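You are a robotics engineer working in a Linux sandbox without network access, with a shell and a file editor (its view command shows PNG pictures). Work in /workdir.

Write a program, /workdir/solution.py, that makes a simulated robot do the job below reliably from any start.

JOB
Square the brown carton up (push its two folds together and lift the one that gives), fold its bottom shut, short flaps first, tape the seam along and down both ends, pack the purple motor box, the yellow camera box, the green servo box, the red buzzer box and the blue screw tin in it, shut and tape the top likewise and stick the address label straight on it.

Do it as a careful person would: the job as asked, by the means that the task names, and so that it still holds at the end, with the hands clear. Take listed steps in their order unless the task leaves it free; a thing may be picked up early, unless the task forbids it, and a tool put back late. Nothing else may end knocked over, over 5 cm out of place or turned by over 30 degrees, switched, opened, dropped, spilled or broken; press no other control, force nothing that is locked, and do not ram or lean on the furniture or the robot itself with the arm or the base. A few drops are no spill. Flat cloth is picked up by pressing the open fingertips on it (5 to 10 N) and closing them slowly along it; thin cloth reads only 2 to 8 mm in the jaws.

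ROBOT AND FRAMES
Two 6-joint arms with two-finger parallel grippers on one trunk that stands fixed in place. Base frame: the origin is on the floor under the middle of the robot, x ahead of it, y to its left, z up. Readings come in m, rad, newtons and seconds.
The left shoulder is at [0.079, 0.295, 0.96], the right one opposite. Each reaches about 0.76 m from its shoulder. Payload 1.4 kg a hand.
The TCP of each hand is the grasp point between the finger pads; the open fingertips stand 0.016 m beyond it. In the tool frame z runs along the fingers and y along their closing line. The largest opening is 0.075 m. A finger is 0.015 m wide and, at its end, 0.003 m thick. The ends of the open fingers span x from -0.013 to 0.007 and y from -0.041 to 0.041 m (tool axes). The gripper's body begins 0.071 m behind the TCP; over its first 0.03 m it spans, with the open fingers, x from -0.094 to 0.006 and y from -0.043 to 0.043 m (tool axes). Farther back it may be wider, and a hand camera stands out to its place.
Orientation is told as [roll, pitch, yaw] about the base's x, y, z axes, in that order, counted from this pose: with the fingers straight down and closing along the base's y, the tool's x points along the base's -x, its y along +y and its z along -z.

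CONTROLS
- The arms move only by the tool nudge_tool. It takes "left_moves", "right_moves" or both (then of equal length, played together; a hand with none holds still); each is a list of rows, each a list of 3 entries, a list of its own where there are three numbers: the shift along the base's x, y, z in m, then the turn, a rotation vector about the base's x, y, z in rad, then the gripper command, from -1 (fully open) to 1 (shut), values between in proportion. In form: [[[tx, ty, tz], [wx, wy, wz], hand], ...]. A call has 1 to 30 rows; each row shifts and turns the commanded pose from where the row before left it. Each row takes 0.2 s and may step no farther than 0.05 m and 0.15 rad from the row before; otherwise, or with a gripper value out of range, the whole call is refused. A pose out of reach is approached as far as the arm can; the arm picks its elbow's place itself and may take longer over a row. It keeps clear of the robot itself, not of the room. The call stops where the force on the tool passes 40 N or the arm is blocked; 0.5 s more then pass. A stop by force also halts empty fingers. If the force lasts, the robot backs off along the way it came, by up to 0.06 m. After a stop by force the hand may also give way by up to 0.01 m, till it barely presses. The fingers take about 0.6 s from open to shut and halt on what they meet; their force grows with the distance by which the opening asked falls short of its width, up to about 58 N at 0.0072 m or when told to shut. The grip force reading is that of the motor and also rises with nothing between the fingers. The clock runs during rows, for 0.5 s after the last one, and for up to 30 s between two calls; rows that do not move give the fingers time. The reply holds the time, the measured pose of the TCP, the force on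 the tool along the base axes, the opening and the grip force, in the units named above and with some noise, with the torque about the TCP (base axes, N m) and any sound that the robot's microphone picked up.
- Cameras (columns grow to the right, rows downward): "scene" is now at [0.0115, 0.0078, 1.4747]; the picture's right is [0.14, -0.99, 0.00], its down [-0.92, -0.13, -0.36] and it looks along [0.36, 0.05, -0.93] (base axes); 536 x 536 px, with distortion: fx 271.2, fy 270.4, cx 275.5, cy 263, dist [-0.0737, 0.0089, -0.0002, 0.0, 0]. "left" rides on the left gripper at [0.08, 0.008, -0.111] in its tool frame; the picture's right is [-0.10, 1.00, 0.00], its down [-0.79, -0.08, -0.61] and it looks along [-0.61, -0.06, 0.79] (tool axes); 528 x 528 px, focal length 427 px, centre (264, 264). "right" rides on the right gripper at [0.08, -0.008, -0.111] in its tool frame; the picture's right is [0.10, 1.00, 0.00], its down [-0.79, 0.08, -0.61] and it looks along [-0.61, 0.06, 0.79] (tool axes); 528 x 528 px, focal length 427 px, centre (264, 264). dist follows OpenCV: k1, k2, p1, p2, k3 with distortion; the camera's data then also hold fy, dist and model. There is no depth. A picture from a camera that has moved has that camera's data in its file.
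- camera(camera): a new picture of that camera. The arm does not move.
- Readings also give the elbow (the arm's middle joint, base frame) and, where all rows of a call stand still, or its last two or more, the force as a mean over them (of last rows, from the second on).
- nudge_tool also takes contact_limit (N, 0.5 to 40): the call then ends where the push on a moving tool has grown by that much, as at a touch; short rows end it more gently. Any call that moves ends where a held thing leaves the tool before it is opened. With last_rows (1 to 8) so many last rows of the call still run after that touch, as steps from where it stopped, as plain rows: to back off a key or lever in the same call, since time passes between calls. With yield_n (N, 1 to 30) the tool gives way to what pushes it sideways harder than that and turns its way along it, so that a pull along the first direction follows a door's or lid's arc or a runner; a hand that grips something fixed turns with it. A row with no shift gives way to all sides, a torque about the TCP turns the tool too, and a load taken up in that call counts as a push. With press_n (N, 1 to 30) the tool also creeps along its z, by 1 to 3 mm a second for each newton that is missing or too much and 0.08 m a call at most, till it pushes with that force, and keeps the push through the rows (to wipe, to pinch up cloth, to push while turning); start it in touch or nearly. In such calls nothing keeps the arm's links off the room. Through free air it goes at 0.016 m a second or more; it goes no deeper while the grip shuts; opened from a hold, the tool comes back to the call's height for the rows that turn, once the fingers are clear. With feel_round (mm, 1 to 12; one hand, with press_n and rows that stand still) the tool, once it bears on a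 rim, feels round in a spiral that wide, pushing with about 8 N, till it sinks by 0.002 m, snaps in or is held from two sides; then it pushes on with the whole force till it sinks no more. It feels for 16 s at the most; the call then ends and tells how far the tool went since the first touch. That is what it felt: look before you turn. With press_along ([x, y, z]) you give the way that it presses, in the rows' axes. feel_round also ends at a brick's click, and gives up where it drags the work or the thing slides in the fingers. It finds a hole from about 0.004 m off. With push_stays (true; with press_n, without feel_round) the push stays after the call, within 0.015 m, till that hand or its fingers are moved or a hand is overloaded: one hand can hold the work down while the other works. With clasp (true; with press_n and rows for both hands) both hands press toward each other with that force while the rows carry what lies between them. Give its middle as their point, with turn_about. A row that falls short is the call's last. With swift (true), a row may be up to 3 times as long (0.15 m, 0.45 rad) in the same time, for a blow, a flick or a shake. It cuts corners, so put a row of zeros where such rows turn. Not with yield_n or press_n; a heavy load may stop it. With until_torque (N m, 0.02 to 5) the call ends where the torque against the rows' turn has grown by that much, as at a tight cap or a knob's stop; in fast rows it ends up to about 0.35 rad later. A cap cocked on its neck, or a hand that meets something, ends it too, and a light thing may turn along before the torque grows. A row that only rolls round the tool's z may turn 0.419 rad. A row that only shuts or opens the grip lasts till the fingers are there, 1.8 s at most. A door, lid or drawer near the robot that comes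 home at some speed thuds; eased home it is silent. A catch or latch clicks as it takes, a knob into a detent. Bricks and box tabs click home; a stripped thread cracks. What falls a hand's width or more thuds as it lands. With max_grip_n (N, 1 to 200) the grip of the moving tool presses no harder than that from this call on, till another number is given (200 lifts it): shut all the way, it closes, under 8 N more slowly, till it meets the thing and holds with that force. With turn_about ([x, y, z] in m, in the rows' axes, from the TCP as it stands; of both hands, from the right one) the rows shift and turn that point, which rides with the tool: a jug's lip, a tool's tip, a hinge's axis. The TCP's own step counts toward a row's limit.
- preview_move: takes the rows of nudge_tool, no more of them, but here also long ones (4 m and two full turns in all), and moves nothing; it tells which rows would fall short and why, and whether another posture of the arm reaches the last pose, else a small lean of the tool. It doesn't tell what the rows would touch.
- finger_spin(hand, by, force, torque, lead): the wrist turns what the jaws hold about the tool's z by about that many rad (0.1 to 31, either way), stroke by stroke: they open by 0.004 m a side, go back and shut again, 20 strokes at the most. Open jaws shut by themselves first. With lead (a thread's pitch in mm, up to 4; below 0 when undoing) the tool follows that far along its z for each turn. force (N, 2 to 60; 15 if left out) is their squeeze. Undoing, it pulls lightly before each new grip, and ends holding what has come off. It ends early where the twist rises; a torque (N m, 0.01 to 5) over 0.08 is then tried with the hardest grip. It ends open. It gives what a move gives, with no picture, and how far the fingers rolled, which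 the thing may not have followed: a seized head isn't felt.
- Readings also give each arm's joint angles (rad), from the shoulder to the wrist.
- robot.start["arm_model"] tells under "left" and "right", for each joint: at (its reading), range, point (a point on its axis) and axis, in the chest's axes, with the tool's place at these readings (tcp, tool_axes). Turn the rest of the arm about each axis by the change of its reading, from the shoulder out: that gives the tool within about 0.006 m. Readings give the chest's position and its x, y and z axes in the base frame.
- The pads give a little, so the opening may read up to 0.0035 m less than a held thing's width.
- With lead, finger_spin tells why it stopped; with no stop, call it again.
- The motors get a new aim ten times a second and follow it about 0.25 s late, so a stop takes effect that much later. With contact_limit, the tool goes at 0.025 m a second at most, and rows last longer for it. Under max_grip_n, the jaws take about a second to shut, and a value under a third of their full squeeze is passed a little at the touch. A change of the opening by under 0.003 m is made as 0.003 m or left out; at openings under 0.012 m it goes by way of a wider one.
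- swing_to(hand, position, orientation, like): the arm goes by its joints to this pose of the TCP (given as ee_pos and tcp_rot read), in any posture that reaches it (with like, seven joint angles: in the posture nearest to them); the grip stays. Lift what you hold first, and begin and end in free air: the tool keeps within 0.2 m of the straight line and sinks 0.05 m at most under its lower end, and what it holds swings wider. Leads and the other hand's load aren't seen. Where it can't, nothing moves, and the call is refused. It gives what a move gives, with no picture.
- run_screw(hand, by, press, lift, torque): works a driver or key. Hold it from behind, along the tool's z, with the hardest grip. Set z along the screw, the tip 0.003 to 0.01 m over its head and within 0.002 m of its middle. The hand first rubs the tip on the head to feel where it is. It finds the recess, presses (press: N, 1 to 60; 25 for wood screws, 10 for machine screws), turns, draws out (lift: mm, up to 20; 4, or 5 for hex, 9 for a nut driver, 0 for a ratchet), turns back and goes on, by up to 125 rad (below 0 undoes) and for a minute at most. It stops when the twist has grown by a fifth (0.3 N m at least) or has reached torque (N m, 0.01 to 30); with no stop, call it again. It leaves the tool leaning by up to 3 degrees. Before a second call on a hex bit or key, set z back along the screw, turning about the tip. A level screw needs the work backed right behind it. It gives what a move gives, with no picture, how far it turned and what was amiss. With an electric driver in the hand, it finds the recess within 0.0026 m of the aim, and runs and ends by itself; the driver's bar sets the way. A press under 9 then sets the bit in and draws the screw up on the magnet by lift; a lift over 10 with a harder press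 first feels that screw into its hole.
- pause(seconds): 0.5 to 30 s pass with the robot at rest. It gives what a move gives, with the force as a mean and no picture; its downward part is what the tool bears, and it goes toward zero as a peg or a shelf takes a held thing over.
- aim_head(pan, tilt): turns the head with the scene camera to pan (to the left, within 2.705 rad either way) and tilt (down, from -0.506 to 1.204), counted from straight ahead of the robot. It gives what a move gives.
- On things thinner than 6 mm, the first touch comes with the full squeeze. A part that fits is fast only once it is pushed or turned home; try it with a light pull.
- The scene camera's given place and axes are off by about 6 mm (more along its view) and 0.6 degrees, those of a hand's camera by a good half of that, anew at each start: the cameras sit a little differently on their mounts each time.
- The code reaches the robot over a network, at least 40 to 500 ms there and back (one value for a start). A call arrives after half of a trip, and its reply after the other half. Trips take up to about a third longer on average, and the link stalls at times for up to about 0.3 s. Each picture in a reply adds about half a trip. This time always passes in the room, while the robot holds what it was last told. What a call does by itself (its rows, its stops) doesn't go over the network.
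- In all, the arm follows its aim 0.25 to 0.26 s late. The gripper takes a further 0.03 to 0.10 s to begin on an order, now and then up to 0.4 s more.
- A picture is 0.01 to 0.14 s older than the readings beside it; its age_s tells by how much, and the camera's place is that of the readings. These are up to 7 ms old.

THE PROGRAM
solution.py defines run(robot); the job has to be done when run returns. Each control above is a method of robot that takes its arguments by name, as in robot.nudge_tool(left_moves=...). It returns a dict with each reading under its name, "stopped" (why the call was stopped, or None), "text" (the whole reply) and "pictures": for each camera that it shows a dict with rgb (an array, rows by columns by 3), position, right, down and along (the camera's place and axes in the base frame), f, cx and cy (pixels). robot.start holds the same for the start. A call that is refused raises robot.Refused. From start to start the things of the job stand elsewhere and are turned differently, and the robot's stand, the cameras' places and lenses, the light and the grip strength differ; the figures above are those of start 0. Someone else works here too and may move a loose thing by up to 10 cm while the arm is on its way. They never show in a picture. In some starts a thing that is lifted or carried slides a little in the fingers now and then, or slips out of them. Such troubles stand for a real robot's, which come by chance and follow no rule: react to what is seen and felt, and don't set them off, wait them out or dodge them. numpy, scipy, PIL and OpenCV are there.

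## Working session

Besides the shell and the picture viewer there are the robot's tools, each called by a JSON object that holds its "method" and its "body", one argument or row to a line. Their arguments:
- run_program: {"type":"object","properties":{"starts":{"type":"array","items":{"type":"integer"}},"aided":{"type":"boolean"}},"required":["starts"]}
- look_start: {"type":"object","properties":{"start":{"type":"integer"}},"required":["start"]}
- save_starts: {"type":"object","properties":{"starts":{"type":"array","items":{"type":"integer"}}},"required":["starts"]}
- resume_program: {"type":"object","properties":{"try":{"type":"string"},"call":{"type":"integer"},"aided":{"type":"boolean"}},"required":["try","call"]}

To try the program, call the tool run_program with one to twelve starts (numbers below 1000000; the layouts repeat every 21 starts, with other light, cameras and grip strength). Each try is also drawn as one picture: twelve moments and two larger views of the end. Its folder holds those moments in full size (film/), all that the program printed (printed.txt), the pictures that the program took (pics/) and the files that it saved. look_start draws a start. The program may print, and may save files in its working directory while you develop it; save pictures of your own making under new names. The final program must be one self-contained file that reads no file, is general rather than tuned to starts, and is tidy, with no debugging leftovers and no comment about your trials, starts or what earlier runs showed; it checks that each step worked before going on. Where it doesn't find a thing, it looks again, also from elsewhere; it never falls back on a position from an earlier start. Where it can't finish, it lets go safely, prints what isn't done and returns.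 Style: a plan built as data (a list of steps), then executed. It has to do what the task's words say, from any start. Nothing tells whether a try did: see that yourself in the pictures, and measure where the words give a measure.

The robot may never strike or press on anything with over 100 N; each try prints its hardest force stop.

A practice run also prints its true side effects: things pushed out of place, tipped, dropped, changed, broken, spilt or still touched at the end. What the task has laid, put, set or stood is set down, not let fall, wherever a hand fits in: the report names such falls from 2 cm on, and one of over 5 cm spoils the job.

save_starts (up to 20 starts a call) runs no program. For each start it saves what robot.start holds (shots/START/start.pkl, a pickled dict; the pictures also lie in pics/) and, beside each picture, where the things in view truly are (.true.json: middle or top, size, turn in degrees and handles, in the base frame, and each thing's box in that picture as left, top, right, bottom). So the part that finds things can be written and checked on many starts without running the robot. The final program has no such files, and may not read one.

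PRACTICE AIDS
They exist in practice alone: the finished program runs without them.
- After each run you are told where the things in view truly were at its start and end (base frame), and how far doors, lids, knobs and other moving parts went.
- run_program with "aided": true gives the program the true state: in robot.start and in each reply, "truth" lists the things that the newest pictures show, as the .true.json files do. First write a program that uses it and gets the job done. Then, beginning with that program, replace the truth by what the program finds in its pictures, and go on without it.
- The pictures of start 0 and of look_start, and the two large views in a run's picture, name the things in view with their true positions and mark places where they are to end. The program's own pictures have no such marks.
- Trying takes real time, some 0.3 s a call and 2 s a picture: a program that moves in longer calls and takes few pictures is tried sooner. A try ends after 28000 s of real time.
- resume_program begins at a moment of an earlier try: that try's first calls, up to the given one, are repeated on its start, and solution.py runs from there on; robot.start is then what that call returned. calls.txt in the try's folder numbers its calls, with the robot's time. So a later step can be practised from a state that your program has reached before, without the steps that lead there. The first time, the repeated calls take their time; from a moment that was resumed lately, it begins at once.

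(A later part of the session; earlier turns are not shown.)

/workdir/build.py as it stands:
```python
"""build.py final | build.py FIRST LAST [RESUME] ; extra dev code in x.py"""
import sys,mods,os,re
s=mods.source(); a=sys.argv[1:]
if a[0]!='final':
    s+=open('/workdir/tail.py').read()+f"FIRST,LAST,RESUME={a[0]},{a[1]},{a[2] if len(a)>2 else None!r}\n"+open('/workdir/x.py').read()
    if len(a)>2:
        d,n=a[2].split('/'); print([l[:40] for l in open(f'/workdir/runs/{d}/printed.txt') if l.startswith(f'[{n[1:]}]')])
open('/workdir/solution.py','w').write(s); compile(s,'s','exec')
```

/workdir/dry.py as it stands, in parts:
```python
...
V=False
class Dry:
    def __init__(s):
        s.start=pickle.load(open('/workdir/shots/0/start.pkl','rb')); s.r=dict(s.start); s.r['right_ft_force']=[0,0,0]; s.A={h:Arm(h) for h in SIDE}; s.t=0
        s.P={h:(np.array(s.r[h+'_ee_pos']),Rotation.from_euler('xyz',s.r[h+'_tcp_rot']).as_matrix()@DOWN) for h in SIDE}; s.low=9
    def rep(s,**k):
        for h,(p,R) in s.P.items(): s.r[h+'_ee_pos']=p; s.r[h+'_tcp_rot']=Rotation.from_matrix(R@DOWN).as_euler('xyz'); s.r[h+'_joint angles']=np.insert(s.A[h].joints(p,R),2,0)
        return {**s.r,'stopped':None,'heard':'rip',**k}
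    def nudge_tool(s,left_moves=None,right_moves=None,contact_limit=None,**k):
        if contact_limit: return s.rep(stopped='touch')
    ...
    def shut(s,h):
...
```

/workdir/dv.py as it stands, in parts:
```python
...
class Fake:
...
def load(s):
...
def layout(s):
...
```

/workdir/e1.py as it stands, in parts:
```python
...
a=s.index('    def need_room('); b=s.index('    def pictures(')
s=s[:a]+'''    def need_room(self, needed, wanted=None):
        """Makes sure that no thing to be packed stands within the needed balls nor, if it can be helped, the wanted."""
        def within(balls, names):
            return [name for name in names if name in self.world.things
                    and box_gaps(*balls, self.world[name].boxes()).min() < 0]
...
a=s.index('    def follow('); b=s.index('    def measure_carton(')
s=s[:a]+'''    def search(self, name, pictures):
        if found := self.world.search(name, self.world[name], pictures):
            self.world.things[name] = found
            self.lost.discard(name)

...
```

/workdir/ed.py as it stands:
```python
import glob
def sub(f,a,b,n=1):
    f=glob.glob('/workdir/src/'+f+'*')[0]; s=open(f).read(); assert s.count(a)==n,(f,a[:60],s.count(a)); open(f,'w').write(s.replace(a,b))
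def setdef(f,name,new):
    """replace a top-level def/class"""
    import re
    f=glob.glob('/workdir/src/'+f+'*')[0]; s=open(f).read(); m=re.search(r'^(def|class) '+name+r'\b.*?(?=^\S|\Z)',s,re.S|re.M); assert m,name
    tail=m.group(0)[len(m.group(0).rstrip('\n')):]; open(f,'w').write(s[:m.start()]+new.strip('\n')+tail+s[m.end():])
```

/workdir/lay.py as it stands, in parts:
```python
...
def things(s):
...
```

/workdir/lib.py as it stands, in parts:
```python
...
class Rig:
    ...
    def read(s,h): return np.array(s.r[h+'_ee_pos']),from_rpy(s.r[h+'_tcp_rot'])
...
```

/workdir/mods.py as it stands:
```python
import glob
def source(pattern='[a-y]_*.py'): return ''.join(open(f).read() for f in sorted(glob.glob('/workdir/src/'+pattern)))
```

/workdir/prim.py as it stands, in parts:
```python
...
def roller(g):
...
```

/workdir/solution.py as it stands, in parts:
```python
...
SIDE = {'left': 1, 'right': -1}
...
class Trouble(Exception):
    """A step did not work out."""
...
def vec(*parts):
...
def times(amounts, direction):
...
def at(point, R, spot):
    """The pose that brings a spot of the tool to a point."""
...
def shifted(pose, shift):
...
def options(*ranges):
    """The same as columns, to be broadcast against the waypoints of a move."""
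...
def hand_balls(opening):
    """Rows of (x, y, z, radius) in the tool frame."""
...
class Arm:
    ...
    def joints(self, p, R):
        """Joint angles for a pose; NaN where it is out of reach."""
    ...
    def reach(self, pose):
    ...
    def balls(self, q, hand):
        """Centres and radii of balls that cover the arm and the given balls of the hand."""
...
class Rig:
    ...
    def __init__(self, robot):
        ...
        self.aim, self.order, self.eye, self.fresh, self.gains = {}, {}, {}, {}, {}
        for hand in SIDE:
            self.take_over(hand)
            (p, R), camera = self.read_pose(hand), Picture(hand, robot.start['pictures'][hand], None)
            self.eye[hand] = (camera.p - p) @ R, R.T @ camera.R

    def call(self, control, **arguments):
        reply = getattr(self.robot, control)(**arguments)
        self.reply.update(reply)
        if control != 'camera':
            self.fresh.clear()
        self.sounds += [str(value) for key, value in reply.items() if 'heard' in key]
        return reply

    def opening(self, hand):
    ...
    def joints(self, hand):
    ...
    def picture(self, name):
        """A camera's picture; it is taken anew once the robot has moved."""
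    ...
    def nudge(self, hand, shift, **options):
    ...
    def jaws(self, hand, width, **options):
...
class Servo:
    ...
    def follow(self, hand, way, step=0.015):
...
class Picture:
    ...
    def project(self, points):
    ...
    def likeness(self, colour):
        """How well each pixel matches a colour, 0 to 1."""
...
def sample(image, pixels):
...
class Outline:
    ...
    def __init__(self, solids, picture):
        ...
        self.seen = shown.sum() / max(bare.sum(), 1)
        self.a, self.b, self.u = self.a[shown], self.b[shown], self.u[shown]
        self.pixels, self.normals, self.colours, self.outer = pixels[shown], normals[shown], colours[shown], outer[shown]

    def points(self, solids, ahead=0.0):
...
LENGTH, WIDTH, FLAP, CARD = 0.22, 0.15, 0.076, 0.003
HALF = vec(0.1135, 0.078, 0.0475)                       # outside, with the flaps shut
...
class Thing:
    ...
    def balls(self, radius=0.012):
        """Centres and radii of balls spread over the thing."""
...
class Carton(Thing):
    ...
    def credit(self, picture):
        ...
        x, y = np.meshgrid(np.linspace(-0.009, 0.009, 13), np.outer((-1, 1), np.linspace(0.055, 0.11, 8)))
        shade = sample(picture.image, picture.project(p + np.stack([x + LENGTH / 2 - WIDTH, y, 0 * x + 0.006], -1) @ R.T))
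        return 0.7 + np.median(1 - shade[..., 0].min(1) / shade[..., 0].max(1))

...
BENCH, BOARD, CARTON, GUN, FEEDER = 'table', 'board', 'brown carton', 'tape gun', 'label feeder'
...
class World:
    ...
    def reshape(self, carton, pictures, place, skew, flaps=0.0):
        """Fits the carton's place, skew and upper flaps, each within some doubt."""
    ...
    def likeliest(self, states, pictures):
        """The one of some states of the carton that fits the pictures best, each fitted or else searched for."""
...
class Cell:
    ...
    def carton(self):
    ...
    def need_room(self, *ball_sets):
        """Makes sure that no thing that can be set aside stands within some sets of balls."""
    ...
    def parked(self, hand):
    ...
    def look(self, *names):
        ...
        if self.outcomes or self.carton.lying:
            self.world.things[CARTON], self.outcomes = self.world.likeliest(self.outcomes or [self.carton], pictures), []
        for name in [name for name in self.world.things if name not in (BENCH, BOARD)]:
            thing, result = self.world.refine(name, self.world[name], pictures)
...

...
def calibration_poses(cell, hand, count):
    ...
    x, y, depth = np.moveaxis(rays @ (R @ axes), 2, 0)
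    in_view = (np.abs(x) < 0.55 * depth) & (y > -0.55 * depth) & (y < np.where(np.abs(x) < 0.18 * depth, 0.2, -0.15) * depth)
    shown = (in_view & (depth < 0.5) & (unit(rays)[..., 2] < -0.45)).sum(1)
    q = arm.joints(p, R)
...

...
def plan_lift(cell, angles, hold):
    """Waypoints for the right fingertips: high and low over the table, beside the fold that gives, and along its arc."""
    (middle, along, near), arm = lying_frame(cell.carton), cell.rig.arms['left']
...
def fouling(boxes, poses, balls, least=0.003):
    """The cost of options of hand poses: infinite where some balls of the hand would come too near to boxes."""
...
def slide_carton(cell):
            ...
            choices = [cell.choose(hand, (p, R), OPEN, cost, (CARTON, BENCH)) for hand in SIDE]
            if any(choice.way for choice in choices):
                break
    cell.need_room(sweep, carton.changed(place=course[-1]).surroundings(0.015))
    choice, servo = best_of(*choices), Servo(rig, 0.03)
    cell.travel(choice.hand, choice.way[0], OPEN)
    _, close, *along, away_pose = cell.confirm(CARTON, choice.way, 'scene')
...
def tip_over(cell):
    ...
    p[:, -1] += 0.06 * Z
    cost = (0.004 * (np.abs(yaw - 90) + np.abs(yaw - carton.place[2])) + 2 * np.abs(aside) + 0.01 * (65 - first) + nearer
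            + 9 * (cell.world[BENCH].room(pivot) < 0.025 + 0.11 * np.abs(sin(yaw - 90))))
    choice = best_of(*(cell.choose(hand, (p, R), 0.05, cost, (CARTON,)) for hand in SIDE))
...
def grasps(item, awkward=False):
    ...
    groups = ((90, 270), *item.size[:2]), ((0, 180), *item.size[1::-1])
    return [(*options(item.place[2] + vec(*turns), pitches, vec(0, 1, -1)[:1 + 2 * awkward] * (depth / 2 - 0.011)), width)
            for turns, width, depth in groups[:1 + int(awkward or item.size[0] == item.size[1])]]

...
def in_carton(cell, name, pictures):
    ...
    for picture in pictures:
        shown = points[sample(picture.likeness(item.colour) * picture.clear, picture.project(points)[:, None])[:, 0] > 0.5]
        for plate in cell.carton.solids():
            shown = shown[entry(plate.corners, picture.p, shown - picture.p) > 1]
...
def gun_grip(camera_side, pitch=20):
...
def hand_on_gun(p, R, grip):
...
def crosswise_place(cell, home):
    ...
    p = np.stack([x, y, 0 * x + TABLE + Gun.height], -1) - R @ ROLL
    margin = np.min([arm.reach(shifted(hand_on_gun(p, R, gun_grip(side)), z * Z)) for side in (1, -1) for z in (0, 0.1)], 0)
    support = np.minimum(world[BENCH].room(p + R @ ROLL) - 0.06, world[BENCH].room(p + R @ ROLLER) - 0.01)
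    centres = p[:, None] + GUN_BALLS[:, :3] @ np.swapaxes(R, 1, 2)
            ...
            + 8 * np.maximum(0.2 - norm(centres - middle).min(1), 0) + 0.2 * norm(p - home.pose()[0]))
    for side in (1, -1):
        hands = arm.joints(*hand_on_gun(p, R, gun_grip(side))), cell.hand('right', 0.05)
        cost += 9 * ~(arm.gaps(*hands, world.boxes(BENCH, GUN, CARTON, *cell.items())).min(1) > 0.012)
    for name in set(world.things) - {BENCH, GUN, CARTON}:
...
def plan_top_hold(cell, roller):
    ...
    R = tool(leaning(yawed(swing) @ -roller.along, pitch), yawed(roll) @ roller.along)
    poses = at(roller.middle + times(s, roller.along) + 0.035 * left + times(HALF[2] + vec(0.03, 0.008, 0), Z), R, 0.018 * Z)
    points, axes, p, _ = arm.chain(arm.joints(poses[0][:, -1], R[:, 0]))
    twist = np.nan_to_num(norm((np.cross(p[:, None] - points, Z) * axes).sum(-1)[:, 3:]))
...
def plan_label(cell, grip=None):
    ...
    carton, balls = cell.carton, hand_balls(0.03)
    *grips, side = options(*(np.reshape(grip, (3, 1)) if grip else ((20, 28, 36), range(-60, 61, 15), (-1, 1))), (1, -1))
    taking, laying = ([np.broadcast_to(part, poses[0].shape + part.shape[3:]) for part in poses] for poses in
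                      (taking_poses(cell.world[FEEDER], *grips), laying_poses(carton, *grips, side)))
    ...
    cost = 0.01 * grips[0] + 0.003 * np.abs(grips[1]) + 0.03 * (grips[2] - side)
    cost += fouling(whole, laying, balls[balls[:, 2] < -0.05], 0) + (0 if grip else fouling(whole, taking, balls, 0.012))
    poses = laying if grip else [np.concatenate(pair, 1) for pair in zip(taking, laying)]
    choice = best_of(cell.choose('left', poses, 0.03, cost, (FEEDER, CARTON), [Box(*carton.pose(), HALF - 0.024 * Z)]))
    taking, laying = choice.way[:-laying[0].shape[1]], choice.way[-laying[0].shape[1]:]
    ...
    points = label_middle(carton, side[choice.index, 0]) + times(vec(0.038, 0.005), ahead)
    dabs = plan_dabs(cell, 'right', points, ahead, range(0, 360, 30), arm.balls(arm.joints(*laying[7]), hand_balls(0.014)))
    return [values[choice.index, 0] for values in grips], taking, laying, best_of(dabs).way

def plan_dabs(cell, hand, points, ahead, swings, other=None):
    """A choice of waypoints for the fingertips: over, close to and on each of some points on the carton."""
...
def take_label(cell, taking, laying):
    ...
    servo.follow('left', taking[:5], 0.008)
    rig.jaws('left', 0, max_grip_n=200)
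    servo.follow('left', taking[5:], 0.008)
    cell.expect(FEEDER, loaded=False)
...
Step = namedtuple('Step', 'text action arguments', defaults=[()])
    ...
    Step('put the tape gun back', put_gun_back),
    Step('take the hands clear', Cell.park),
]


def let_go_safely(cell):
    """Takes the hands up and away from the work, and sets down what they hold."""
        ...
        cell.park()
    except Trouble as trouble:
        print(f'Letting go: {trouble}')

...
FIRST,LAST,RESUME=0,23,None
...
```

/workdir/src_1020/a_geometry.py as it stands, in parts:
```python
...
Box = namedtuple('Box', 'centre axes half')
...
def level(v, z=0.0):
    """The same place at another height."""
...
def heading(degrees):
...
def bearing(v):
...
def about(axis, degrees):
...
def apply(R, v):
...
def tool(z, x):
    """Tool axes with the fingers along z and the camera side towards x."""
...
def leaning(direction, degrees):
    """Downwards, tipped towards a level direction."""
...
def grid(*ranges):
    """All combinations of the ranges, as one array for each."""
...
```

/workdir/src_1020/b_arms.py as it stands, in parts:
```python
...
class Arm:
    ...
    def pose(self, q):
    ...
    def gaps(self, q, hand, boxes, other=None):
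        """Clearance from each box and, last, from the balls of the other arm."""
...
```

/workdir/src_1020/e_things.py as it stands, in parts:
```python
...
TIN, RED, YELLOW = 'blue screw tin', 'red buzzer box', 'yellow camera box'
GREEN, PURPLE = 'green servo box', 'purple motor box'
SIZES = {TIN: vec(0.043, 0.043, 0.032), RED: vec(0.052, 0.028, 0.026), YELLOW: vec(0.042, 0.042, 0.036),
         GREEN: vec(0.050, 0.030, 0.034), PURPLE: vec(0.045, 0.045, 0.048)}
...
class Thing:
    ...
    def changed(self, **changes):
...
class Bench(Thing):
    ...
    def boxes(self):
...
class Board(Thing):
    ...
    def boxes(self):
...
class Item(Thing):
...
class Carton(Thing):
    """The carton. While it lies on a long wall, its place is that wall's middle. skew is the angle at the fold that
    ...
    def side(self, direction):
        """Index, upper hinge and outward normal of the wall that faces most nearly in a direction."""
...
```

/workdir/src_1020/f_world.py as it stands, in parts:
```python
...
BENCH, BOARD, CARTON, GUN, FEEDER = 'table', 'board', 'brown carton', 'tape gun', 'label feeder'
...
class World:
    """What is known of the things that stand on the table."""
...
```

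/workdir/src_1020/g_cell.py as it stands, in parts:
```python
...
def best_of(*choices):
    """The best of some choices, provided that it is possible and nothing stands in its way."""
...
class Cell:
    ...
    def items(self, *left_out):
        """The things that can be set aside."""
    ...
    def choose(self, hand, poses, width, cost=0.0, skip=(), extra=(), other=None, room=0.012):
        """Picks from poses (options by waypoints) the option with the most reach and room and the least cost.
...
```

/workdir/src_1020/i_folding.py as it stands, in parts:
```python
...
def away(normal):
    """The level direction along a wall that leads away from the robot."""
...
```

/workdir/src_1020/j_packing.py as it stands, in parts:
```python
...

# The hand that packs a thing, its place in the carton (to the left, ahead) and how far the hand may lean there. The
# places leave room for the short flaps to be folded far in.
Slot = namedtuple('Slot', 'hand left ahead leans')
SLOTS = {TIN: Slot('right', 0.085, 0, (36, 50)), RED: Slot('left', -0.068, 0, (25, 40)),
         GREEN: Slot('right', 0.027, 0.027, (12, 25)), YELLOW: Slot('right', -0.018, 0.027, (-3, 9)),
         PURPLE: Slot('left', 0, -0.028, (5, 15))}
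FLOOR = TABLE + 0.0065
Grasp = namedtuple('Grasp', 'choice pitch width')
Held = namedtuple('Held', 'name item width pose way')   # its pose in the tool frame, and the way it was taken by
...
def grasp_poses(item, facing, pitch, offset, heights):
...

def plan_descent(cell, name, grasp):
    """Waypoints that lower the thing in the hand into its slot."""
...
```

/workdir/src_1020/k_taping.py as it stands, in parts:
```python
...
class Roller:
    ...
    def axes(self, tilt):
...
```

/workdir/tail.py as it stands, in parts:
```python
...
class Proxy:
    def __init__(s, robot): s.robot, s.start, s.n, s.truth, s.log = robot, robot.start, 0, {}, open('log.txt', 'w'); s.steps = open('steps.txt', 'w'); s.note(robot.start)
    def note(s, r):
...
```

View /workdir/v/a.png

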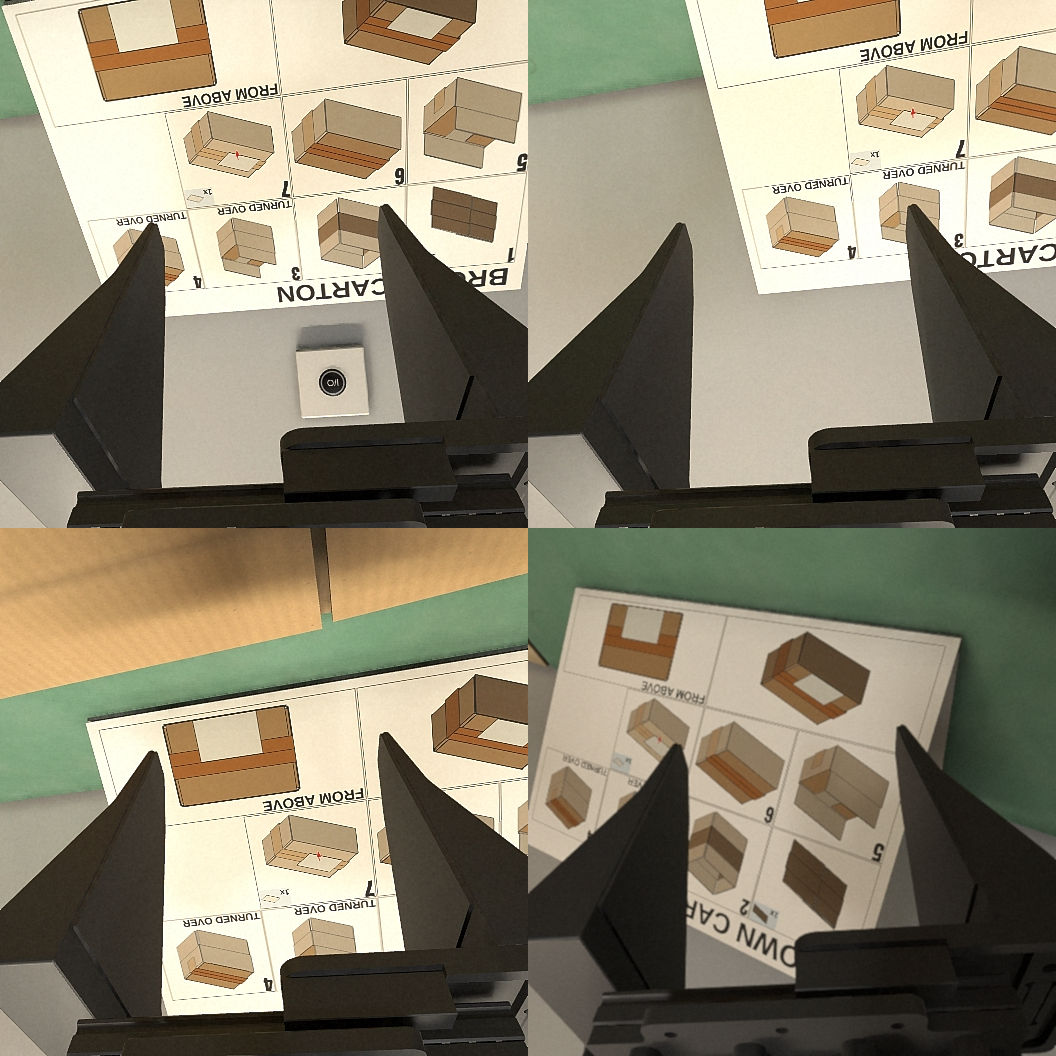

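```bash
cd /workdir && python - <<'E'
from ed import *
sub('c',"""        reply = getattr(self.robot, control)(**arguments)
""","""        try:
            reply = getattr(self.robot, control)(**arguments)
        except self.robot.Refused as refusal:
            raise Trouble(f'a call was refused: {refusal}') from None
""")
sub('l',"""    rig.jaws('left', 0, max_grip_n=200)
    servo.follow('left', taking[5:], 0.008)""","""    for squeeze in (20, 200):                           # gently at first, since a finger may meet the feeder
        rig.jaws('left', 0, max_grip_n=squeeze)
    servo.follow('left', taking[5:], 0.008)""")
sub('h',"""            if any(choice.way for choice in choices):
                break
    cell.need_room(sweep,""","""            if any(choice.way for choice in choices):
                break
    else:
        raise Trouble('there is no room to slide the carton')
    cell.need_room(sweep,""")
sub('y',"""    for hand in SIDE:
        if rig.width[hand] == 0 and rig.opening(hand) > 0.001 and not len(cell.load[hand]):
            rig.jaws(hand, 0.03)
        if not cell.parked(hand):
            rig.nudge(hand, 0.04 * Z, step=0.01)
    try:
""","""    try:
        for hand in SIDE:
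            if rig.width[hand] == 0 and rig.opening(hand) > 0.001 and not len(cell.load[hand]):
                rig.jaws(hand, 0.03)
            if not cell.parked(hand):
                rig.nudge(hand, 0.04 * Z, step=0.01)
""")
sub('y',"    except Trouble as trouble:\n        print(f'Letting go","    except MISHAPS as trouble:\n        print(f'Letting go")
sub('y',"        except Trouble as trouble:\n            print(f'{step.text}","        except MISHAPS as trouble:\n            print(f'{step.text}")
sub('y',"""    Step('take the hands clear', Cell.park),
]
""","""    Step('take the hands clear', Cell.park),
]

MISHAPS = Trouble, ValueError                           # the latter: a fit or a search that has no solution
""")
# long lines
sub('d',"""        self.a, self.b, self.u = self.a[shown], self.b[shown], self.u[shown]
        self.pixels, self.normals, self.colours, self.outer = pixels[shown], normals[shown], colours[shown], outer[shown]
""","""        self.a, self.b, self.u, self.pixels, self.normals, self.colours, self.outer = (
            values[shown] for values in (self.a, self.b, self.u, pixels, normals, colours, outer))
""")
sub('e',"""        shade = sample(picture.image, picture.project(p + np.stack([x + LENGTH / 2 - WIDTH, y, 0 * x + 0.006], -1) @ R.T))
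""","""        slots = p + np.stack([x + LENGTH / 2 - WIDTH, y, 0 * x + 0.006], -1) @ R.T
        shade = sample(picture.image, picture.project(slots))
""")
sub('g',"""            self.world.things[CARTON], self.outcomes = self.world.likeliest(self.outcomes or [self.carton], pictures), []
""","""            self.world.things[CARTON] = self.world.likeliest(self.outcomes or [self.carton], pictures)
            self.outcomes = []
""")
sub('g',"""    in_view = (np.abs(x) < 0.55 * depth) & (y > -0.55 * depth) & (y < np.where(np.abs(x) < 0.18 * depth, 0.2, -0.15) * depth)
    shown = (in_view & (depth < 0.5)""","""    over_fingers = y < np.where(np.abs(x) < 0.18 * depth, 0.2, -0.15) * depth
    in_view = (np.abs(x) < 0.55 * depth) & (y > -0.55 * depth) & over_fingers
    shown = (in_view & (depth < 0.5)""")
sub('h','''high and low over the table, beside the fold that gives, and along its arc."""''','''high and low over the table, beside the fold that gives, along its arc."""''')
sub('h',"""    cost = (0.004 * (np.abs(yaw - 90) + np.abs(yaw - carton.place[2])) + 2 * np.abs(aside) + 0.01 * (65 - first) + nearer
            + 9 * (""","""    cost = (0.004 * (np.abs(yaw - 90) + np.abs(yaw - carton.place[2])) + 2 * np.abs(aside) + 0.01 * (65 - first)
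            + nearer + 9 * (""")
sub('j',"""    return [(*options(item.place[2] + vec(*turns), pitches, vec(0, 1, -1)[:1 + 2 * awkward] * (depth / 2 - 0.011)), width)
""","""    ends = vec(0, 1, -1) if awkward else vec(0)
    return [(*options(item.place[2] + vec(*turns), pitches, ends * (depth / 2 - 0.011)), width)
""")
sub('j',"""        shown = points[sample(picture.likeness(item.colour) * picture.clear, picture.project(points)[:, None])[:, 0] > 0.5]
""","""        likeness = sample(picture.likeness(item.colour) * picture.clear, picture.project(points)[:, None])[:, 0]
        shown = points[likeness > 0.5]
""")
sub('k',"""    margin = np.min([arm.reach(shifted(hand_on_gun(p, R, gun_grip(side)), z * Z)) for side in (1, -1) for z in (0, 0.1)], 0)
""","""    poses = [hand_on_gun(p, R, gun_grip(side)) for side in (1, -1)]
    margin = np.min([arm.reach(shifted(pose, z * Z)) for pose in poses for z in (0, 0.1)], 0)
""")
sub('k',"""    for side in (1, -1):
        hands = arm.joints(*hand_on_gun(p, R, gun_grip(side))), cell.hand('right', 0.05)
""","""    for pose in poses:
        hands = arm.joints(*pose), cell.hand('right', 0.05)
""")
sub('k',"""    poses = at(roller.middle + times(s, roller.along) + 0.035 * left + times(HALF[2] + vec(0.03, 0.008, 0), Z), R, 0.018 * Z)
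""","""    spots = roller.middle + times(s, roller.along) + 0.035 * left + times(HALF[2] + vec(0.03, 0.008, 0), Z)
    poses = at(spots, R, 0.018 * Z)
""")
sub('l',"""    *grips, side = options(*(np.reshape(grip, (3, 1)) if grip else ((20, 28, 36), range(-60, 61, 15), (-1, 1))), (1, -1))
""","""    ranges = np.reshape(grip, (3, 1)) if grip else ((20, 28, 36), range(-60, 61, 15), (-1, 1))
    *grips, side = options(*ranges, (1, -1))
""")
sub('l',"""    cost += fouling(whole, laying, balls[balls[:, 2] < -0.05], 0) + (0 if grip else fouling(whole, taking, balls, 0.012))
""","""    cost += fouling(whole, laying, balls[balls[:, 2] < -0.05], 0)
    cost += 0 if grip else fouling(whole, taking, balls, 0.012)
""")
sub('l',"""    dabs = plan_dabs(cell, 'right', points, ahead, range(0, 360, 30), arm.balls(arm.joints(*laying[7]), hand_balls(0.014)))
""","""    left_arm = arm.balls(arm.joints(*laying[7]), hand_balls(0.014))
    dabs = plan_dabs(cell, 'right', points, ahead, range(0, 360, 30), left_arm)
""")
s=open('tail.py').read()
s=s.replace("def __init__(s, robot): s.robot,","def __init__(s, robot): s.Refused = robot.Refused; s.robot,"); open('tail.py','w').write(s)
s=open('dry.py').read()
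s=s.replace("class Dry:\n","class Dry:\n    class Refused(Exception): pass\n"); open('dry.py','w').write(s)
E
awk 'length>120{print FILENAME": "FNR": "length}' src/*.py; rm -rf src_1145; cp -r src src_1145; python build.py final; python -m pyflakes solution.py 2>&1 | head; grep -h "^\[17\]" runs/104*/steps.txt runs/102*/steps.txt | cut -c1-150; for d in runs/104*; do echo $d $(grep -c "pause fold_top_short" $d/log.txt); done; cat dv.py | head -60
```

```text
python3.13: No module named pyflakes
[17] c592 1073s cpu3 fold the top's short f: mine 0.442,0.024,90 sk87 fl[-1 83  0 82]
[17] c513 937s cpu3 fold the top's short f: mine 0.443,0.022,91 sk87 fl[ 1 88 -1 83]
[17] c546 1034s cpu3 fold the top's short f: mine 0.440,0.028,91 sk88 fl[ 0 88  1 83]
[17] c479 891s cpu3 fold the top's short f: mine 0.438,0.021,92 sk87 fl[ 0 88  0 82]
[17] c1054 1716s cpu3 fold the top's short f: mine 0.438,0.019,93 sk87 fl[ 0 88  0 82]
[17] c609 1065s cpu3 fold the top's short f: mine 0.442,0.033,90 sk87 fl[ 1 88 -3 83]
[17] c512 985s cpu3 fold the top's short f: mine 0.441,0.026,91 sk87 fl[ 0 87 -1 82]
[17] c569 1144s cpu3 fold the top's short f: mine 0.440,0.024,91 sk87 fl[ 0 87 -1 82]
runs/104_start117 1
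runs/104_start22 1
runs/104_start30 1
runs/104_start32 1
runs/104_start34 1
runs/104_start35 1
runs/104_start37 1
runs/104_start57 1
"""dev helpers: exec the modules, load calibration data, draw overlays"""
import mods,pickle,time,os
exec(mods.source(os.environ.get('MODS','[a-y]_*.py')))
np.set_printoptions(precision=4,suppress=True,linewidth=170)
class Fake:
    def __init__(s): s.start=pickle.load(open('/workdir/shots/0/start.pkl','rb'))
def truth_of(D):
    T={}
    for d in D:
        for t in d[3]: T[t['name']]=t
    return T
def true_things(T):
    o={n:vec(*T[n]['centre'][:2],T[n]['yaw']) for n in SIZES if n in T}
    for k,n,d in((CARTON,'brown carton',180),(FEEDER,'address label',-90),(GUN,'red tape gun',0)):
        if n in T: o[k]=vec(*T[n]['centre'][:2],T[n]['yaw']+d)
    return o
def load(s):
    D=pickle.load(open(f'runs/085_start{s}/cal.pkl','rb')); g=Rig(Fake()); P=[]
    for n,d,j,t in D[:-1]:
        p=g.placed(Picture(n,d,j.get(n)))
        for h,a in g.arms.items(): a.hide_in(p,j[h],OPEN)
        P.append(p)
    return g,P,true_things(truth_of(D))
def errs(w,o,align=False):
    K=[k for k in o if k in w.things]; A=np.array([w[k].place for k in K]); B=np.array([o[k] for k in K]); a=0; t=0
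    if align:
        a0,b0=A[:,:2].mean(0),B[:,:2].mean(0); u,v=A[:,:2]-a0,B[:,:2]-b0; a=np.degrees(np.arctan2((u[:,0]*v[:,1]-u[:,1]*v[:,0]).sum(),(u*v).sum())); A=np.c_[u@yawed(a)[:2,:2].T+b0,A[:,2]+a]
    return ' '.join(f"{k.split()[0][:3]} {d[0]*1000:.0f},{d[1]*1000:.0f},{0 if k==TIN else wrap(d[2],360 if k not in SIZES else 180 if k in(RED,GREEN) else 90):.0f}" for k,d in zip(K,A-B))
def draw(solids,pic,crop=None,k=2):
    x,y,w=crop or (0,0,pic.rgb.shape[0]); im=np.clip(cv2.resize(pic.image[y:y+w,x:x+w,::-1]*(0.6+0.4*pic.clear[y:y+w,x:x+w,None]),None,fx=k,fy=k,interpolation=cv2.INTER_CUBIC)*235,0,255).astype(np.uint8).copy(); o=Outline(solids,pic)
    for p,u in zip(o.pixels,o.outer): cv2.circle(im,tuple(int(v) for v in ((p-(x,y)+0.5)*k-0.5).round()),1,(255,0,255) if u else (255,255,0),-1)
    return im
def sheet(ims,cols,size=None):
    if size: ims=[cv2.resize(i,(size,size*i.shape[0]//i.shape[1]),interpolation=cv2.INTER_AREA) for i in ims]
    ims=ims+[ims[0]*0]*(-len(ims)%cols); cv2.imwrite('/workdir/v/a.png',np.vstack([np.hstack(ims[i:i+cols]) for i in range(0,len(ims),cols)]))
def layout(s):
    W=pickle.load(open('/workdir/v/worlds.pkl','rb'))[s]; mk={BENCH:Bench,BOARD:Board,CARTON:Carton,GUN:Gun,FEEDER:Feeder}
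    return World({k:(mk[k]() if k in mk else Item(k)).changed(place=p) for k,p in W.items()})
def topview(w,tag='',marks=(),S=400):
    im=np.full((int(0.66*S),int(1.1*S),3),255,np.uint8); px=lambda P:np.round(np.c_[(0.55-P[:,1])*S,(0.86-P[:,0])*S]).astype(np.int32)
    C={'table':(200,230,200),'card':(120,160,200),'purple':(160,40,140),'yellow':(0,220,220),'green':(0,150,0),'red':(0,0,220),'blue':(220,60,0),'tape':(0,120,220),'white':(190,190,190),'dark':(0,0,0),None:(60,60,60)}
    for t in sorted(w.things.values(),key=lambda t:t.height):
        for so in t.solids(): h=cv2.convexHull(px(so.corners.reshape(-1,3))); cv2.fillConvexPoly(im,h,C[so.colour]); cv2.polylines(im,[h],True,(70,70,70),1)
    for x in(.3,.5,.7):
        for y in(-.3,0,.3): cv2.drawMarker(im,tuple(int(v) for v in px(np.array([[x,y]]))[0]),(255,0,255),0,6)
    for m in marks: cv2.circle(im,tuple(int(v) for v in px(np.array([m]))[0]),3,(0,0,0),-1)
    cv2.putText(im,str(tag),(5,20),0,0.6,(0,0,0),2); return im
import sys
class _L(pickle.Unpickler):
    def find_class(s,m,n): return globals()[n] if n in globals() and isinstance(globals()[n],type) and not m.startswith(('numpy','builtins','scipy','copyreg')) else super().find_class(m,n)
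    def persistent_load(s,i): return None
def ck(name): return _L(open('/workdir/runs/'+name+'.pkl','rb')).load()
import json,pv
def pic_at(run,call,cell):
    f=pv.files('/workdir/runs/'+run)[call]; d=json.load(open(f[:-4]+'.json')); d['rgb']=cv2.imread(f)[...,::-1].copy()
    p=cell.rig.placed(Picture('scene',d,None)); p.balance(); return p
def pics_at(run,calls,cell,opening=0.0):
    """pictures with the arms hidden as far as the hand pictures tell"""
    F=pv.files('/workdir/runs/'+run); P=[]; Q={}
    for c in calls:grep: runs/102*/steps.txt: No such file or directory
```

```bash
cd /workdir && python - <<'E'
from ed import *
sub('j',"""# The hand that packs a thing, its place in the carton (to the left, ahead) and how far the hand may lean there. The
# places leave room for the short flaps to be folded far in.
Slot = namedtuple('Slot', 'hand left ahead leans')
SLOTS = {TIN: Slot('right', 0.085, 0, (36, 50)), RED: Slot('left', -0.068, 0, (25, 40)),
         GREEN: Slot('right', 0.027, 0.027, (12, 25)), YELLOW: Slot('right', -0.018, 0.027, (-3, 9)),
         PURPLE: Slot('left', 0, -0.028, (5, 15))}
""","""# The hand that packs a thing, its place in the carton (to the left, ahead) and how far the hand may lean there. The
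# places leave room for the fingers, and for the short flaps to be folded far in.
Slot = namedtuple('Slot', 'hand left ahead leans')
SLOTS = {PURPLE: Slot('left', 0, -0.033, (5, 15)), YELLOW: Slot('right', -0.018, 0.03, (-3, 9)),
         GREEN: Slot('right', 0.034, 0.028, (12, 25)), RED: Slot('left', -0.072, 0, (28, 40)),
         TIN: Slot('right', 0.083, 0, (34, 40))}
""")
setdef('j','plan_descent','''
def slot_box(carton, name):
    """The space that a thing takes up in the carton."""
    slot, left = SLOTS[name], carton.side(Y)[2]
    middle = level(carton.place, FLOOR + SIZES[name][2] / 2) + left * slot.left + away(left) * slot.ahead
    return Box(middle, np.array([away(left), left, Z]).T, SIZES[name] / 2)


def plan_descent(cell, name, grasp):
    """Waypoints that lower the thing in the hand into its slot, past the things that are packed already."""
    slot, carton = SLOTS[name], cell.carton
    (_, item, width, held, _), (middle, axes, _) = cell.held[slot.hand], slot_box(carton, name)
    ahead, inwards = axes[:, 0], -axes[:, 1] * SIDE[slot.hand]
    least, most = slot.leans
    lean, extra = options(np.r_[np.linspace(least, most, 4), least - 5, most + 5, most + 10], range(0, 41, 8))
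    u = vec(1, 0.75, 0.5, 0.25, 0.1, 0)
    R = about(np.cross(-Z, ahead), 7 * slot.ahead / 0.027) @ tool(leaning(inwards, lean), -inwards)
    corners = held[0] + grid(*((-h, h) for h in item.size / 2 * (0.85, 0.85, 1) ** np.int_(item.round))).T @ held[1].T
    drop = apply(R[:, :, None], corners)[..., 2].min(-1)
    p = level(middle - apply(R, held[0])) + times(FLOOR + 0.001 - drop, Z)
    p = p + times(u, 0.165 * Z - 0.6 * slot.ahead * ahead)
    outwards = heading(bearing(middle - cell.rig.arms[slot.hand].home))
    R = about(np.cross(outwards, Z), extra * np.maximum(2 * u - 1, 0)) @ R
    packed = [slot_box(carton, other) for other in SLOTS if other != name and other not in cell.world.things]
    walls = [box._replace(half=box.half - 0.004) for box in carton.boxes() + packed]
    cost = 0.006 * np.abs(lean - grasp.pitch) + 0.002 * extra + 0.08 * np.abs(lean - np.clip(lean, least, most))
    return best_of(cell.choose(slot.hand, (p, R), width + 0.004, cost, (CARTON, BENCH), walls, room=0.008)).way
''')
E
cat > t76.py <<'E'
"""descent clearances per item, pitch, lean"""
from dv import *
import dv
c=Cell(Fake()); c.padding=0
W=layout(4)
def setup(name,pitch,place,skew=87):
    names=list(SLOTS); c.world=World({k:t for k,t in W.things.items() if k in(BENCH,CARTON)})
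    for n in names[names.index(name)+1:]: c.world.things[n]=Item(n).changed(place=vec(0.6,0.4,0))
    c.world.things[CARTON]=Carton().changed(lying=False,skew=skew,place=vec(*place),flaps=np.array([[90.]*4,[0,-33,0,-33]]))
    it=Item(name).changed(place=vec(0.4,0,0)); p,R=grasp_poses(it,np.array(90.),np.array(float(pitch)),np.array(0.),np.array(0.))
    ce,ax=it.pose(); h=SLOTS[name].hand
    c.held={h:Held(name,it,it.size[0]-0.002,((ce-p)@R*vec(1,0,1),R.T@ax),None)}
    return Grasp(None,pitch,0)
_ch=Cell.choose; LAST={}
def ch(s,hand,poses,width,cost=0.0,skip=(),extra=(),other=None,room=0.012):
    r=_ch(s,hand,poses,width,cost,skip,extra,other,room); arm=s.rig.arms[hand]; q=arm.joints(*poses)
    G=arm.gaps(q,hand_balls(width),list(extra)).min(1)-0.004; LAST.update(G=G,m=arm.margin(q).min(1),i=r.index); return r
Cell.choose=ch
for name,slot in SLOTS.items():
    print(name,slot)
    leans=np.r_[np.linspace(*slot.leans,4),slot.leans[0]-5,slot.leans[1]+5,slot.leans[1]+10]
    for pitch in sorted({0,10,20,30,40,50,55}):
        if abs(pitch-np.clip(pitch,*slot.leans))>25: continue
        out=[]
        for place in [(0.44,0.03,90),(0.46,0.05,96),(0.42,0.0,84),(0.47,0.0,84),(0.47,0.06,84),(0.42,0.05,96)]:
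            try: plan_descent(c,name,setup(name,pitch,place)); i=LAST['i']; G=LAST['G'][i]*1000; out.append(f"{leans[i//6]:.0f}+{i%6*8} w{G[:12].min():.0f} i{G[12:].min(initial=99):.0f} m{LAST['m'][i]:.2f}")
            except Trouble: out.append('---')
        print('  ',pitch,' | '.join(out))
E
python t76.py
```

```text
purple motor box Slot(hand='left', left=0, ahead=-0.033, leans=(5, 15))
   0 8+16 w8 i99 m0.21 | 12+16 w3 i99 m0.27 | 12+16 w3 i99 m0.26 | --- | 8+16 w8 i99 m0.11 | 5+16 w8 i99 m0.27
   10 12+16 w3 i99 m0.28 | 12+16 w3 i99 m0.27 | 12+16 w3 i99 m0.26 | --- | 12+16 w3 i99 m0.18 | 8+8 w8 i99 m0.24
   20 12+16 w6 i99 m0.27 | 12+16 w6 i99 m0.26 | 12+16 w6 i99 m0.25 | --- | 12+16 w6 i99 m0.17 | 12+8 w6 i99 m0.30
   30 12+16 w8 i99 m0.26 | 12+16 w8 i99 m0.24 | 12+16 w8 i99 m0.24 | --- | 12+16 w8 i99 m0.15 | 12+8 w8 i99 m0.29
   40 12+16 w8 i99 m0.25 | 12+16 w8 i99 m0.23 | 12+16 w8 i99 m0.23 | --- | 15+16 w2 i99 m0.21 | 12+8 w8 i99 m0.28
yellow camera box Slot(hand='right', left=-0.018, ahead=0.03, leans=(-3, 9))
   0 1+8 w9 i1 m0.20 | --- | 1+8 w9 i1 m0.42 | 5+8 w-1 i1 m0.29 | --- | 1+8 w9 i1 m0.24
   10 5+8 w-0 i1 m0.35 | --- | 1+8 w10 i2 m0.40 | 5+8 w-0 i1 m0.28 | --- | 1+8 w10 i2 m0.22
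   20 5+8 w2 i1 m0.33 | --- | 5+8 w2 i1 m0.48 | 5+8 w2 i1 m0.25 | --- | 5+8 w2 i1 m0.36
   30 5+8 w4 i2 m0.31 | --- | 5+8 w4 i2 m0.47 | 5+8 w4 i2 m0.23 | --- | 5+8 w4 i2 m0.34
green servo box Slot(hand='right', left=0.034, ahead=0.028, leans=(12, 25))
   0 16+8 w9 i1 m0.33 | --- | 12+8 w5 i2 m0.54 | 16+8 w9 i1 m0.25 | --- | 16+8 w9 i1 m0.35
   10 16+8 w8 i0 m0.33 | --- | 12+8 w3 i1 m0.54 | 16+8 w8 i0 m0.25 | --- | 16+8 w8 i0 m0.35
   20 16+8 w7 i0 m0.32 | --- | 12+8 w3 i3 m0.53 | 16+8 w7 i0 m0.24 | --- | 16+8 w7 i0 m0.35
   30 16+8 w9 i2 m0.30 | --- | 12+8 w3 i5 m0.53 | 16+8 w9 i2 m0.22 | --- | 16+8 w9 i2 m0.33
   40 16+8 w9 i3 m0.29 | --- | 16+0 w9 i3 m0.33 | 16+8 w9 i3 m0.21 | --- | 16+8 w9 i3 m0.32
   50 16+8 w9 i4 m0.28 | --- | 16+0 w9 i4 m0.32 | 21+8 w7 i2 m0.39 | --- | 16+8 w9 i4 m0.31
red buzzer box Slot(hand='left', left=-0.072, ahead=0, leans=(28, 40))
   10 32+0 w7 i15 m0.53 | 32+0 w7 i15 m0.52 | 32+0 w7 i15 m0.51 | 32+8 w7 i15 m0.43 | 32+0 w7 i15 m0.38 | 32+0 w7 i15 m0.66
   20 32+0 w5 i15 m0.53 | 32+0 w5 i15 m0.52 | 32+0 w5 i15 m0.51 | 32+8 w5 i15 m0.43 | 32+0 w5 i15 m0.39 | 32+0 w5 i15 m0.67
   30 36+0 w6 i13 m0.64 | 36+0 w6 i13 m0.65 | 36+0 w6 i13 m0.62 | 36+8 w6 i13 m0.55 | 36+0 w6 i13 m0.48 | 36+0 w6 i13 m0.77
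   40 40+0 w5 i10 m0.75 | 40+0 w5 i10 m0.76 | 40+0 w5 i10 m0.72 | 40+0 w5 i10 m0.35 | 40+0 w5 i10 m0.57 | 40+0 w5 i10 m0.88
   50 40+0 w7 i13 m0.74 | 40+0 w7 i13 m0.75 | 40+0 w7 i13 m0.71 | 40+0 w7 i13 m0.33 | 40+0 w7 i13 m0.56 | 40+0 w7 i13 m0.87
   55 40+0 w8 i14 m0.74 | 40+0 w8 i14 m0.74 | 40+0 w8 i14 m0.71 | 40+0 w8 i14 m0.32 | 40+0 w8 i14 m0.56 | 40+0 w8 i14 m0.87
blue screw tin Slot(hand='right', left=0.083, ahead=0, leans=(34, 40))
   10 40+0 w4 i12 m0.36 | 40+8 w4 i12 m0.31 | 40+0 w4 i12 m0.73 | 40+0 w4 i12 m0.31 | 40+8 w4 i12 m0.18 | 40+0 w4 i12 m0.36
   20 40+0 w4 i10 m0.37 | 40+8 w4 i10 m0.31 | 40+0 w4 i10 m0.73 | 40+0 w4 i10 m0.31 | 40+8 w4 i10 m0.18 | 40+0 w4 i10 m0.36
   30 40+0 w3 i8 m0.37 | 40+8 w3 i8 m0.31 | 40+0 w3 i8 m0.73 | 40+0 w3 i8 m0.32 | 40+8 w3 i8 m0.18 | 40+0 w3 i8 m0.37
   40 40+0 w2 i5 m0.38 | 40+8 w2 i5 m0.32 | 40+0 w2 i5 m0.74 | 40+0 w2 i5 m0.33 | 40+8 w2 i5 m0.19 | 40+0 w2 i5 m0.38
   50 40+0 w2 i8 m0.36 | 40+8 w2 i8 m0.30 | 40+0 w2 i8 m0.73 | 40+0 w2 i8 m0.31 | 40+8 w2 i8 m0.16 | 40+0 w2 i8 m0.36
   55 40+0 w1 i9 m0.35 | 40+8 w1 i9 m0.30 | 40+0 w1 i9 m0.72 | 40+0 w1 i9 m0.30 | 40+8 w1 i9 m0.15 | 40+0 w1 i9 m0.35
```

```bash
cd /workdir && cat > t77.py <<'E'
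exec(open('t76.py').read().split("for name,slot in SLOTS.items():")[0])
XS=np.arange(0.41,0.491,0.01); YS=np.arange(0.08,-0.031,-0.01)
rows={x:[] for x in XS}
for name,slot in list(SLOTS.items()):
    for x in XS:
        r=''
        for y in YS:
            n=0
            for yaw,pitch in((83,slot.leans[0]),(97,slot.leans[1]+15),(90,slot.leans[1])):
                try: plan_descent(c,name,setup(name,pitch,(x,y,yaw))); n+=1
                except Trouble: pass
            r+=' .+#'[n]
        rows[x].append(r)
print('y from .08 to -.03;',list(SLOTS))
for x in XS[::-1]: print(f'{x:.2f}','|'.join(rows[x]))
for name,place in((YELLOW,(0.46,0.05,96)),(GREEN,(0.46,0.05,96)),(PURPLE,(0.47,0,84))):
    try: plan_descent(c,name,setup(name,15,place))
    except Trouble: pass
    print(name); print(np.c_[LAST['m'].reshape(7,6),1000*LAST['G'].min(1).reshape(7,6)].round(2))
E
python t77.py
```

```text
y from .08 to -.03; ['purple motor box', 'yellow camera box', 'green servo box', 'red buzzer box', 'blue screw tin']
0.49 ###+..      |         ###|       .####|############|    .+######
0.48 #####+.     |        ####|      ######|############|   +########
0.47 #######..   |      +#####|     #######|############| .+#########
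0.46 ########+.  |     #######|    ########|############|.+##########
0.45 ##########..|    ########|   #########|############|############
0.44 ###########.|   #########|  ##########|############|############
0.43 ############|  ##########| ###########|############|############
0.42 ############| ###########|############|############|############
0.41 ############|############|############|############|############
yellow camera box
[[ -9.    -9.    -9.    -9.    -9.    -9.      nan    nan    nan    nan    nan    nan]
 [ -9.    -9.    -9.    -9.    -9.    -9.      nan    nan    nan    nan    nan    nan]
 [ -9.    -9.    -9.    -9.    -9.    -9.      nan    nan    nan    nan    nan    nan]
 [ -9.    -0.02  -0.02  -0.02  -0.02  -0.02    nan -10.34 -10.34 -10.34 -10.34 -10.34]
 [ -9.    -9.    -9.    -9.    -9.    -9.      nan    nan    nan    nan    nan    nan]
 [ -9.     0.26   0.26   0.26   0.26   0.26    nan -15.14 -15.14 -15.14 -15.14 -15.14]
 [ -0.04   0.41   0.41   0.41   0.41   0.41 -17.69 -17.69 -17.69 -17.69 -17.69 -17.69]]
green servo box
[[ -9.    -9.    -9.    -9.    -9.    -9.      nan    nan    nan    nan    nan    nan]
 [ -9.    -9.    -9.    -9.    -9.    -9.      nan    nan    nan    nan    nan    nan]
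 [ -9.    -0.02  -0.02  -0.02  -0.02  -0.02    nan  -1.74  -1.74  -1.74  -1.74  -1.74]
 [ -9.     0.23   0.23   0.23   0.23   0.23    nan  -6.67  -6.67  -6.67  -6.67  -6.67]
 [ -9.    -9.    -9.    -9.    -9.    -9.      nan    nan    nan    nan    nan    nan]
 [ -0.03   0.4    0.4    0.4    0.4    0.4  -15.07 -15.07 -15.07 -15.07 -15.07 -15.07]
 [  0.25   0.53   0.53   0.53   0.53   0.53 -17.47 -17.47 -17.47 -17.47 -17.47 -17.47]]
purple motor box
[[ -9.    -9.    -9.    -9.    -9.    -9.      nan    nan    nan    nan    nan    nan]
 [ -9.    -9.    -9.    -9.    -9.    -9.      nan    nan    nan    nan    nan    nan]
 [ -9.    -9.    -9.    -9.    -9.    -9.      nan    nan    nan    nan    nan    nan]
 [ -9.    -9.     0.02   0.02   0.02   0.02    nan    nan  -5.21  -5.21  -5.21  -5.21]
 [ -9.    -9.    -9.    -9.    -9.    -9.      nan    nan    nan    nan    nan    nan]
 [ -9.     0.08   0.2    0.2    0.2    0.2     nan -17.03 -17.03 -17.03 -17.03 -17.03]
 [ -9.     0.21   0.31   0.31   0.31   0.31    nan -17.87 -17.87 -17.87 -17.87 -17.87]]
```

```bash
cd /workdir && python - <<'E'
from ed import *
sub('j',"""    lean, extra = options(np.r_[np.linspace(least, most, 4), least - 5, most + 5, most + 10], range(0, 41, 8))
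""","""    leans = np.r_[np.linspace(least, most, 4), least - 5, most + 5, most + 10]
    lean, extra, fade = options(leans, range(0, 41, 8), (0.5, 0.15))    # high up, the hand leans extra for its reach
""")
sub('j',"extra * np.maximum(2 * u - 1, 0)) @ R","extra * np.maximum(u - fade, 0) / (1 - fade)) @ R")
sub('j',"""    cost = 0.006 * np.abs(lean - grasp.pitch) + 0.002 * extra + 0.08 * np.abs(lean - np.clip(lean, least, most))
""","""    cost = (0.006 * np.abs(lean - grasp.pitch) + 0.08 * np.abs(lean - np.clip(lean, least, most))
            + 0.004 * extra * (1 - fade))
""")
E
sed -i 's/reshape(7,6)/reshape(7,12)/g; /^for name,place in/,$d' t77.py; sed -i 's|leans\[i//6\]:.0f}+{i%6\*8}|leans[i//12]:.0f}+{i//2%6*8}{"ab"[i%2]}|' t76.py; sed -i "s|{\"ab\"\[i%2\]}|{'ab'[i%2]}|" t76.py; python t77.py; python t76.py | head -20
```

```text
y from .08 to -.03; ['purple motor box', 'yellow camera box', 'green servo box', 'red buzzer box', 'blue screw tin']
0.49 ########..  |        ####|      ######|############|  .+########
0.48 ##########. |      ######|     #######|############| .##########
0.47 ###########.|     #######|    ########|############|+###########
0.46 ############|    ########|  +#########|############|############
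0.45 ############|   #########| +##########|############|############
0.44 ############|  ##########|+###########|############|############
0.43 ############| ###########|############|############|############
0.42 ############|############|############|############|############
0.41 ############|############|############|############|############
purple motor box Slot(hand='left', left=0, ahead=-0.033, leans=(5, 15))
   0 5+16b w8 i99 m0.32 | 5+16b w8 i99 m0.31 | 5+16b w8 i99 m0.31 | 12+16b w3 i99 m0.26 | 5+16b w8 i99 m0.26 | 5+16a w8 i99 m0.27
   10 8+16b w8 i99 m0.39 | 8+16b w8 i99 m0.38 | 8+16b w8 i99 m0.37 | 12+16b w3 i99 m0.27 | 8+16b w8 i99 m0.32 | 8+8a w8 i99 m0.24
   20 12+16a w6 i99 m0.27 | 12+16a w6 i99 m0.26 | 12+16a w6 i99 m0.25 | 12+16b w6 i99 m0.25 | 12+16b w6 i99 m0.35 | 12+8a w6 i99 m0.30
   30 12+16a w8 i99 m0.26 | 12+16a w8 i99 m0.24 | 12+16a w8 i99 m0.24 | 12+16b w8 i99 m0.23 | 12+16b w8 i99 m0.34 | 12+8a w8 i99 m0.29
   40 12+16a w8 i99 m0.25 | 12+16a w8 i99 m0.23 | 12+16a w8 i99 m0.23 | 12+24b w8 i99 m0.25 | 12+16b w8 i99 m0.34 | 12+8a w8 i99 m0.28
yellow camera box Slot(hand='right', left=-0.018, ahead=0.03, leans=(-3, 9))
   0 1+8b w9 i1 m0.29 | --- | 1+8a w9 i1 m0.42 | 1+8b w9 i1 m0.26 | --- | 1+8a w9 i1 m0.24
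   10 1+8b w10 i2 m0.27 | --- | 1+8a w10 i2 m0.40 | 1+8b w10 i2 m0.24 | --- | 1+8b w10 i2 m0.29
   20 5+8a w2 i1 m0.33 | --- | 5+8a w2 i1 m0.48 | 5+8a w2 i1 m0.25 | --- | 5+8a w2 i1 m0.36
   30 5+8a w4 i2 m0.31 | --- | 5+8a w4 i2 m0.47 | 5+8b w4 i2 m0.33 | --- | 5+8a w4 i2 m0.34
green servo box Slot(hand='right', left=0.034, ahead=0.028, leans=(12, 25))
   0 12+8b w5 i2 m0.28 | 21+8b w3 i-0 m0.20 | 12+8a w5 i2 m0.54 | 12+8b w5 i2 m0.19 | --- | 12+8b w5 i2 m0.32
   10 12+8b w3 i1 m0.28 | 21+8b w3 i-1 m0.20 | 12+8a w3 i1 m0.54 | 12+8b w3 i1 m0.19 | --- | 12+8b w3 i1 m0.32
   20 12+8b w3 i3 m0.27 | 21+8b w3 i-2 m0.19 | 12+8a w3 i3 m0.53 | 16+8a w7 i0 m0.24 | --- | 12+8b w3 i3 m0.31
   30 12+8b w3 i5 m0.25 | 21+8b w4 i-0 m0.18 | 12+8a w3 i5 m0.53 | 16+8b w9 i2 m0.37 | --- | 12+8b w3 i5 m0.29
   40 16+8a w9 i3 m0.29 | 21+8b w6 i1 m0.16 | 16+0a w9 i3 m0.33 | 16+8b w9 i3 m0.36 | --- | 16+8a w9 i3 m0.32
   50 16+8a w9 i4 m0.28 | 21+8b w7 i2 m0.15 | 16+0a w9 i4 m0.32 | 16+8b w9 i4 m0.35 | --- | 16+8a w9 i4 m0.31
red buzzer box Slot(hand='left', left=-0.072, ahead=0, leans=(28, 40))
   10 32+0b w7 i15 m0.53 | 32+0b w7 i15 m0.52 | 32+0b w7 i15 m0.51 | 32+8a w7 i15 m0.43 | 32+0b w7 i15 m0.38 | 32+0b w7 i15 m0.66
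```

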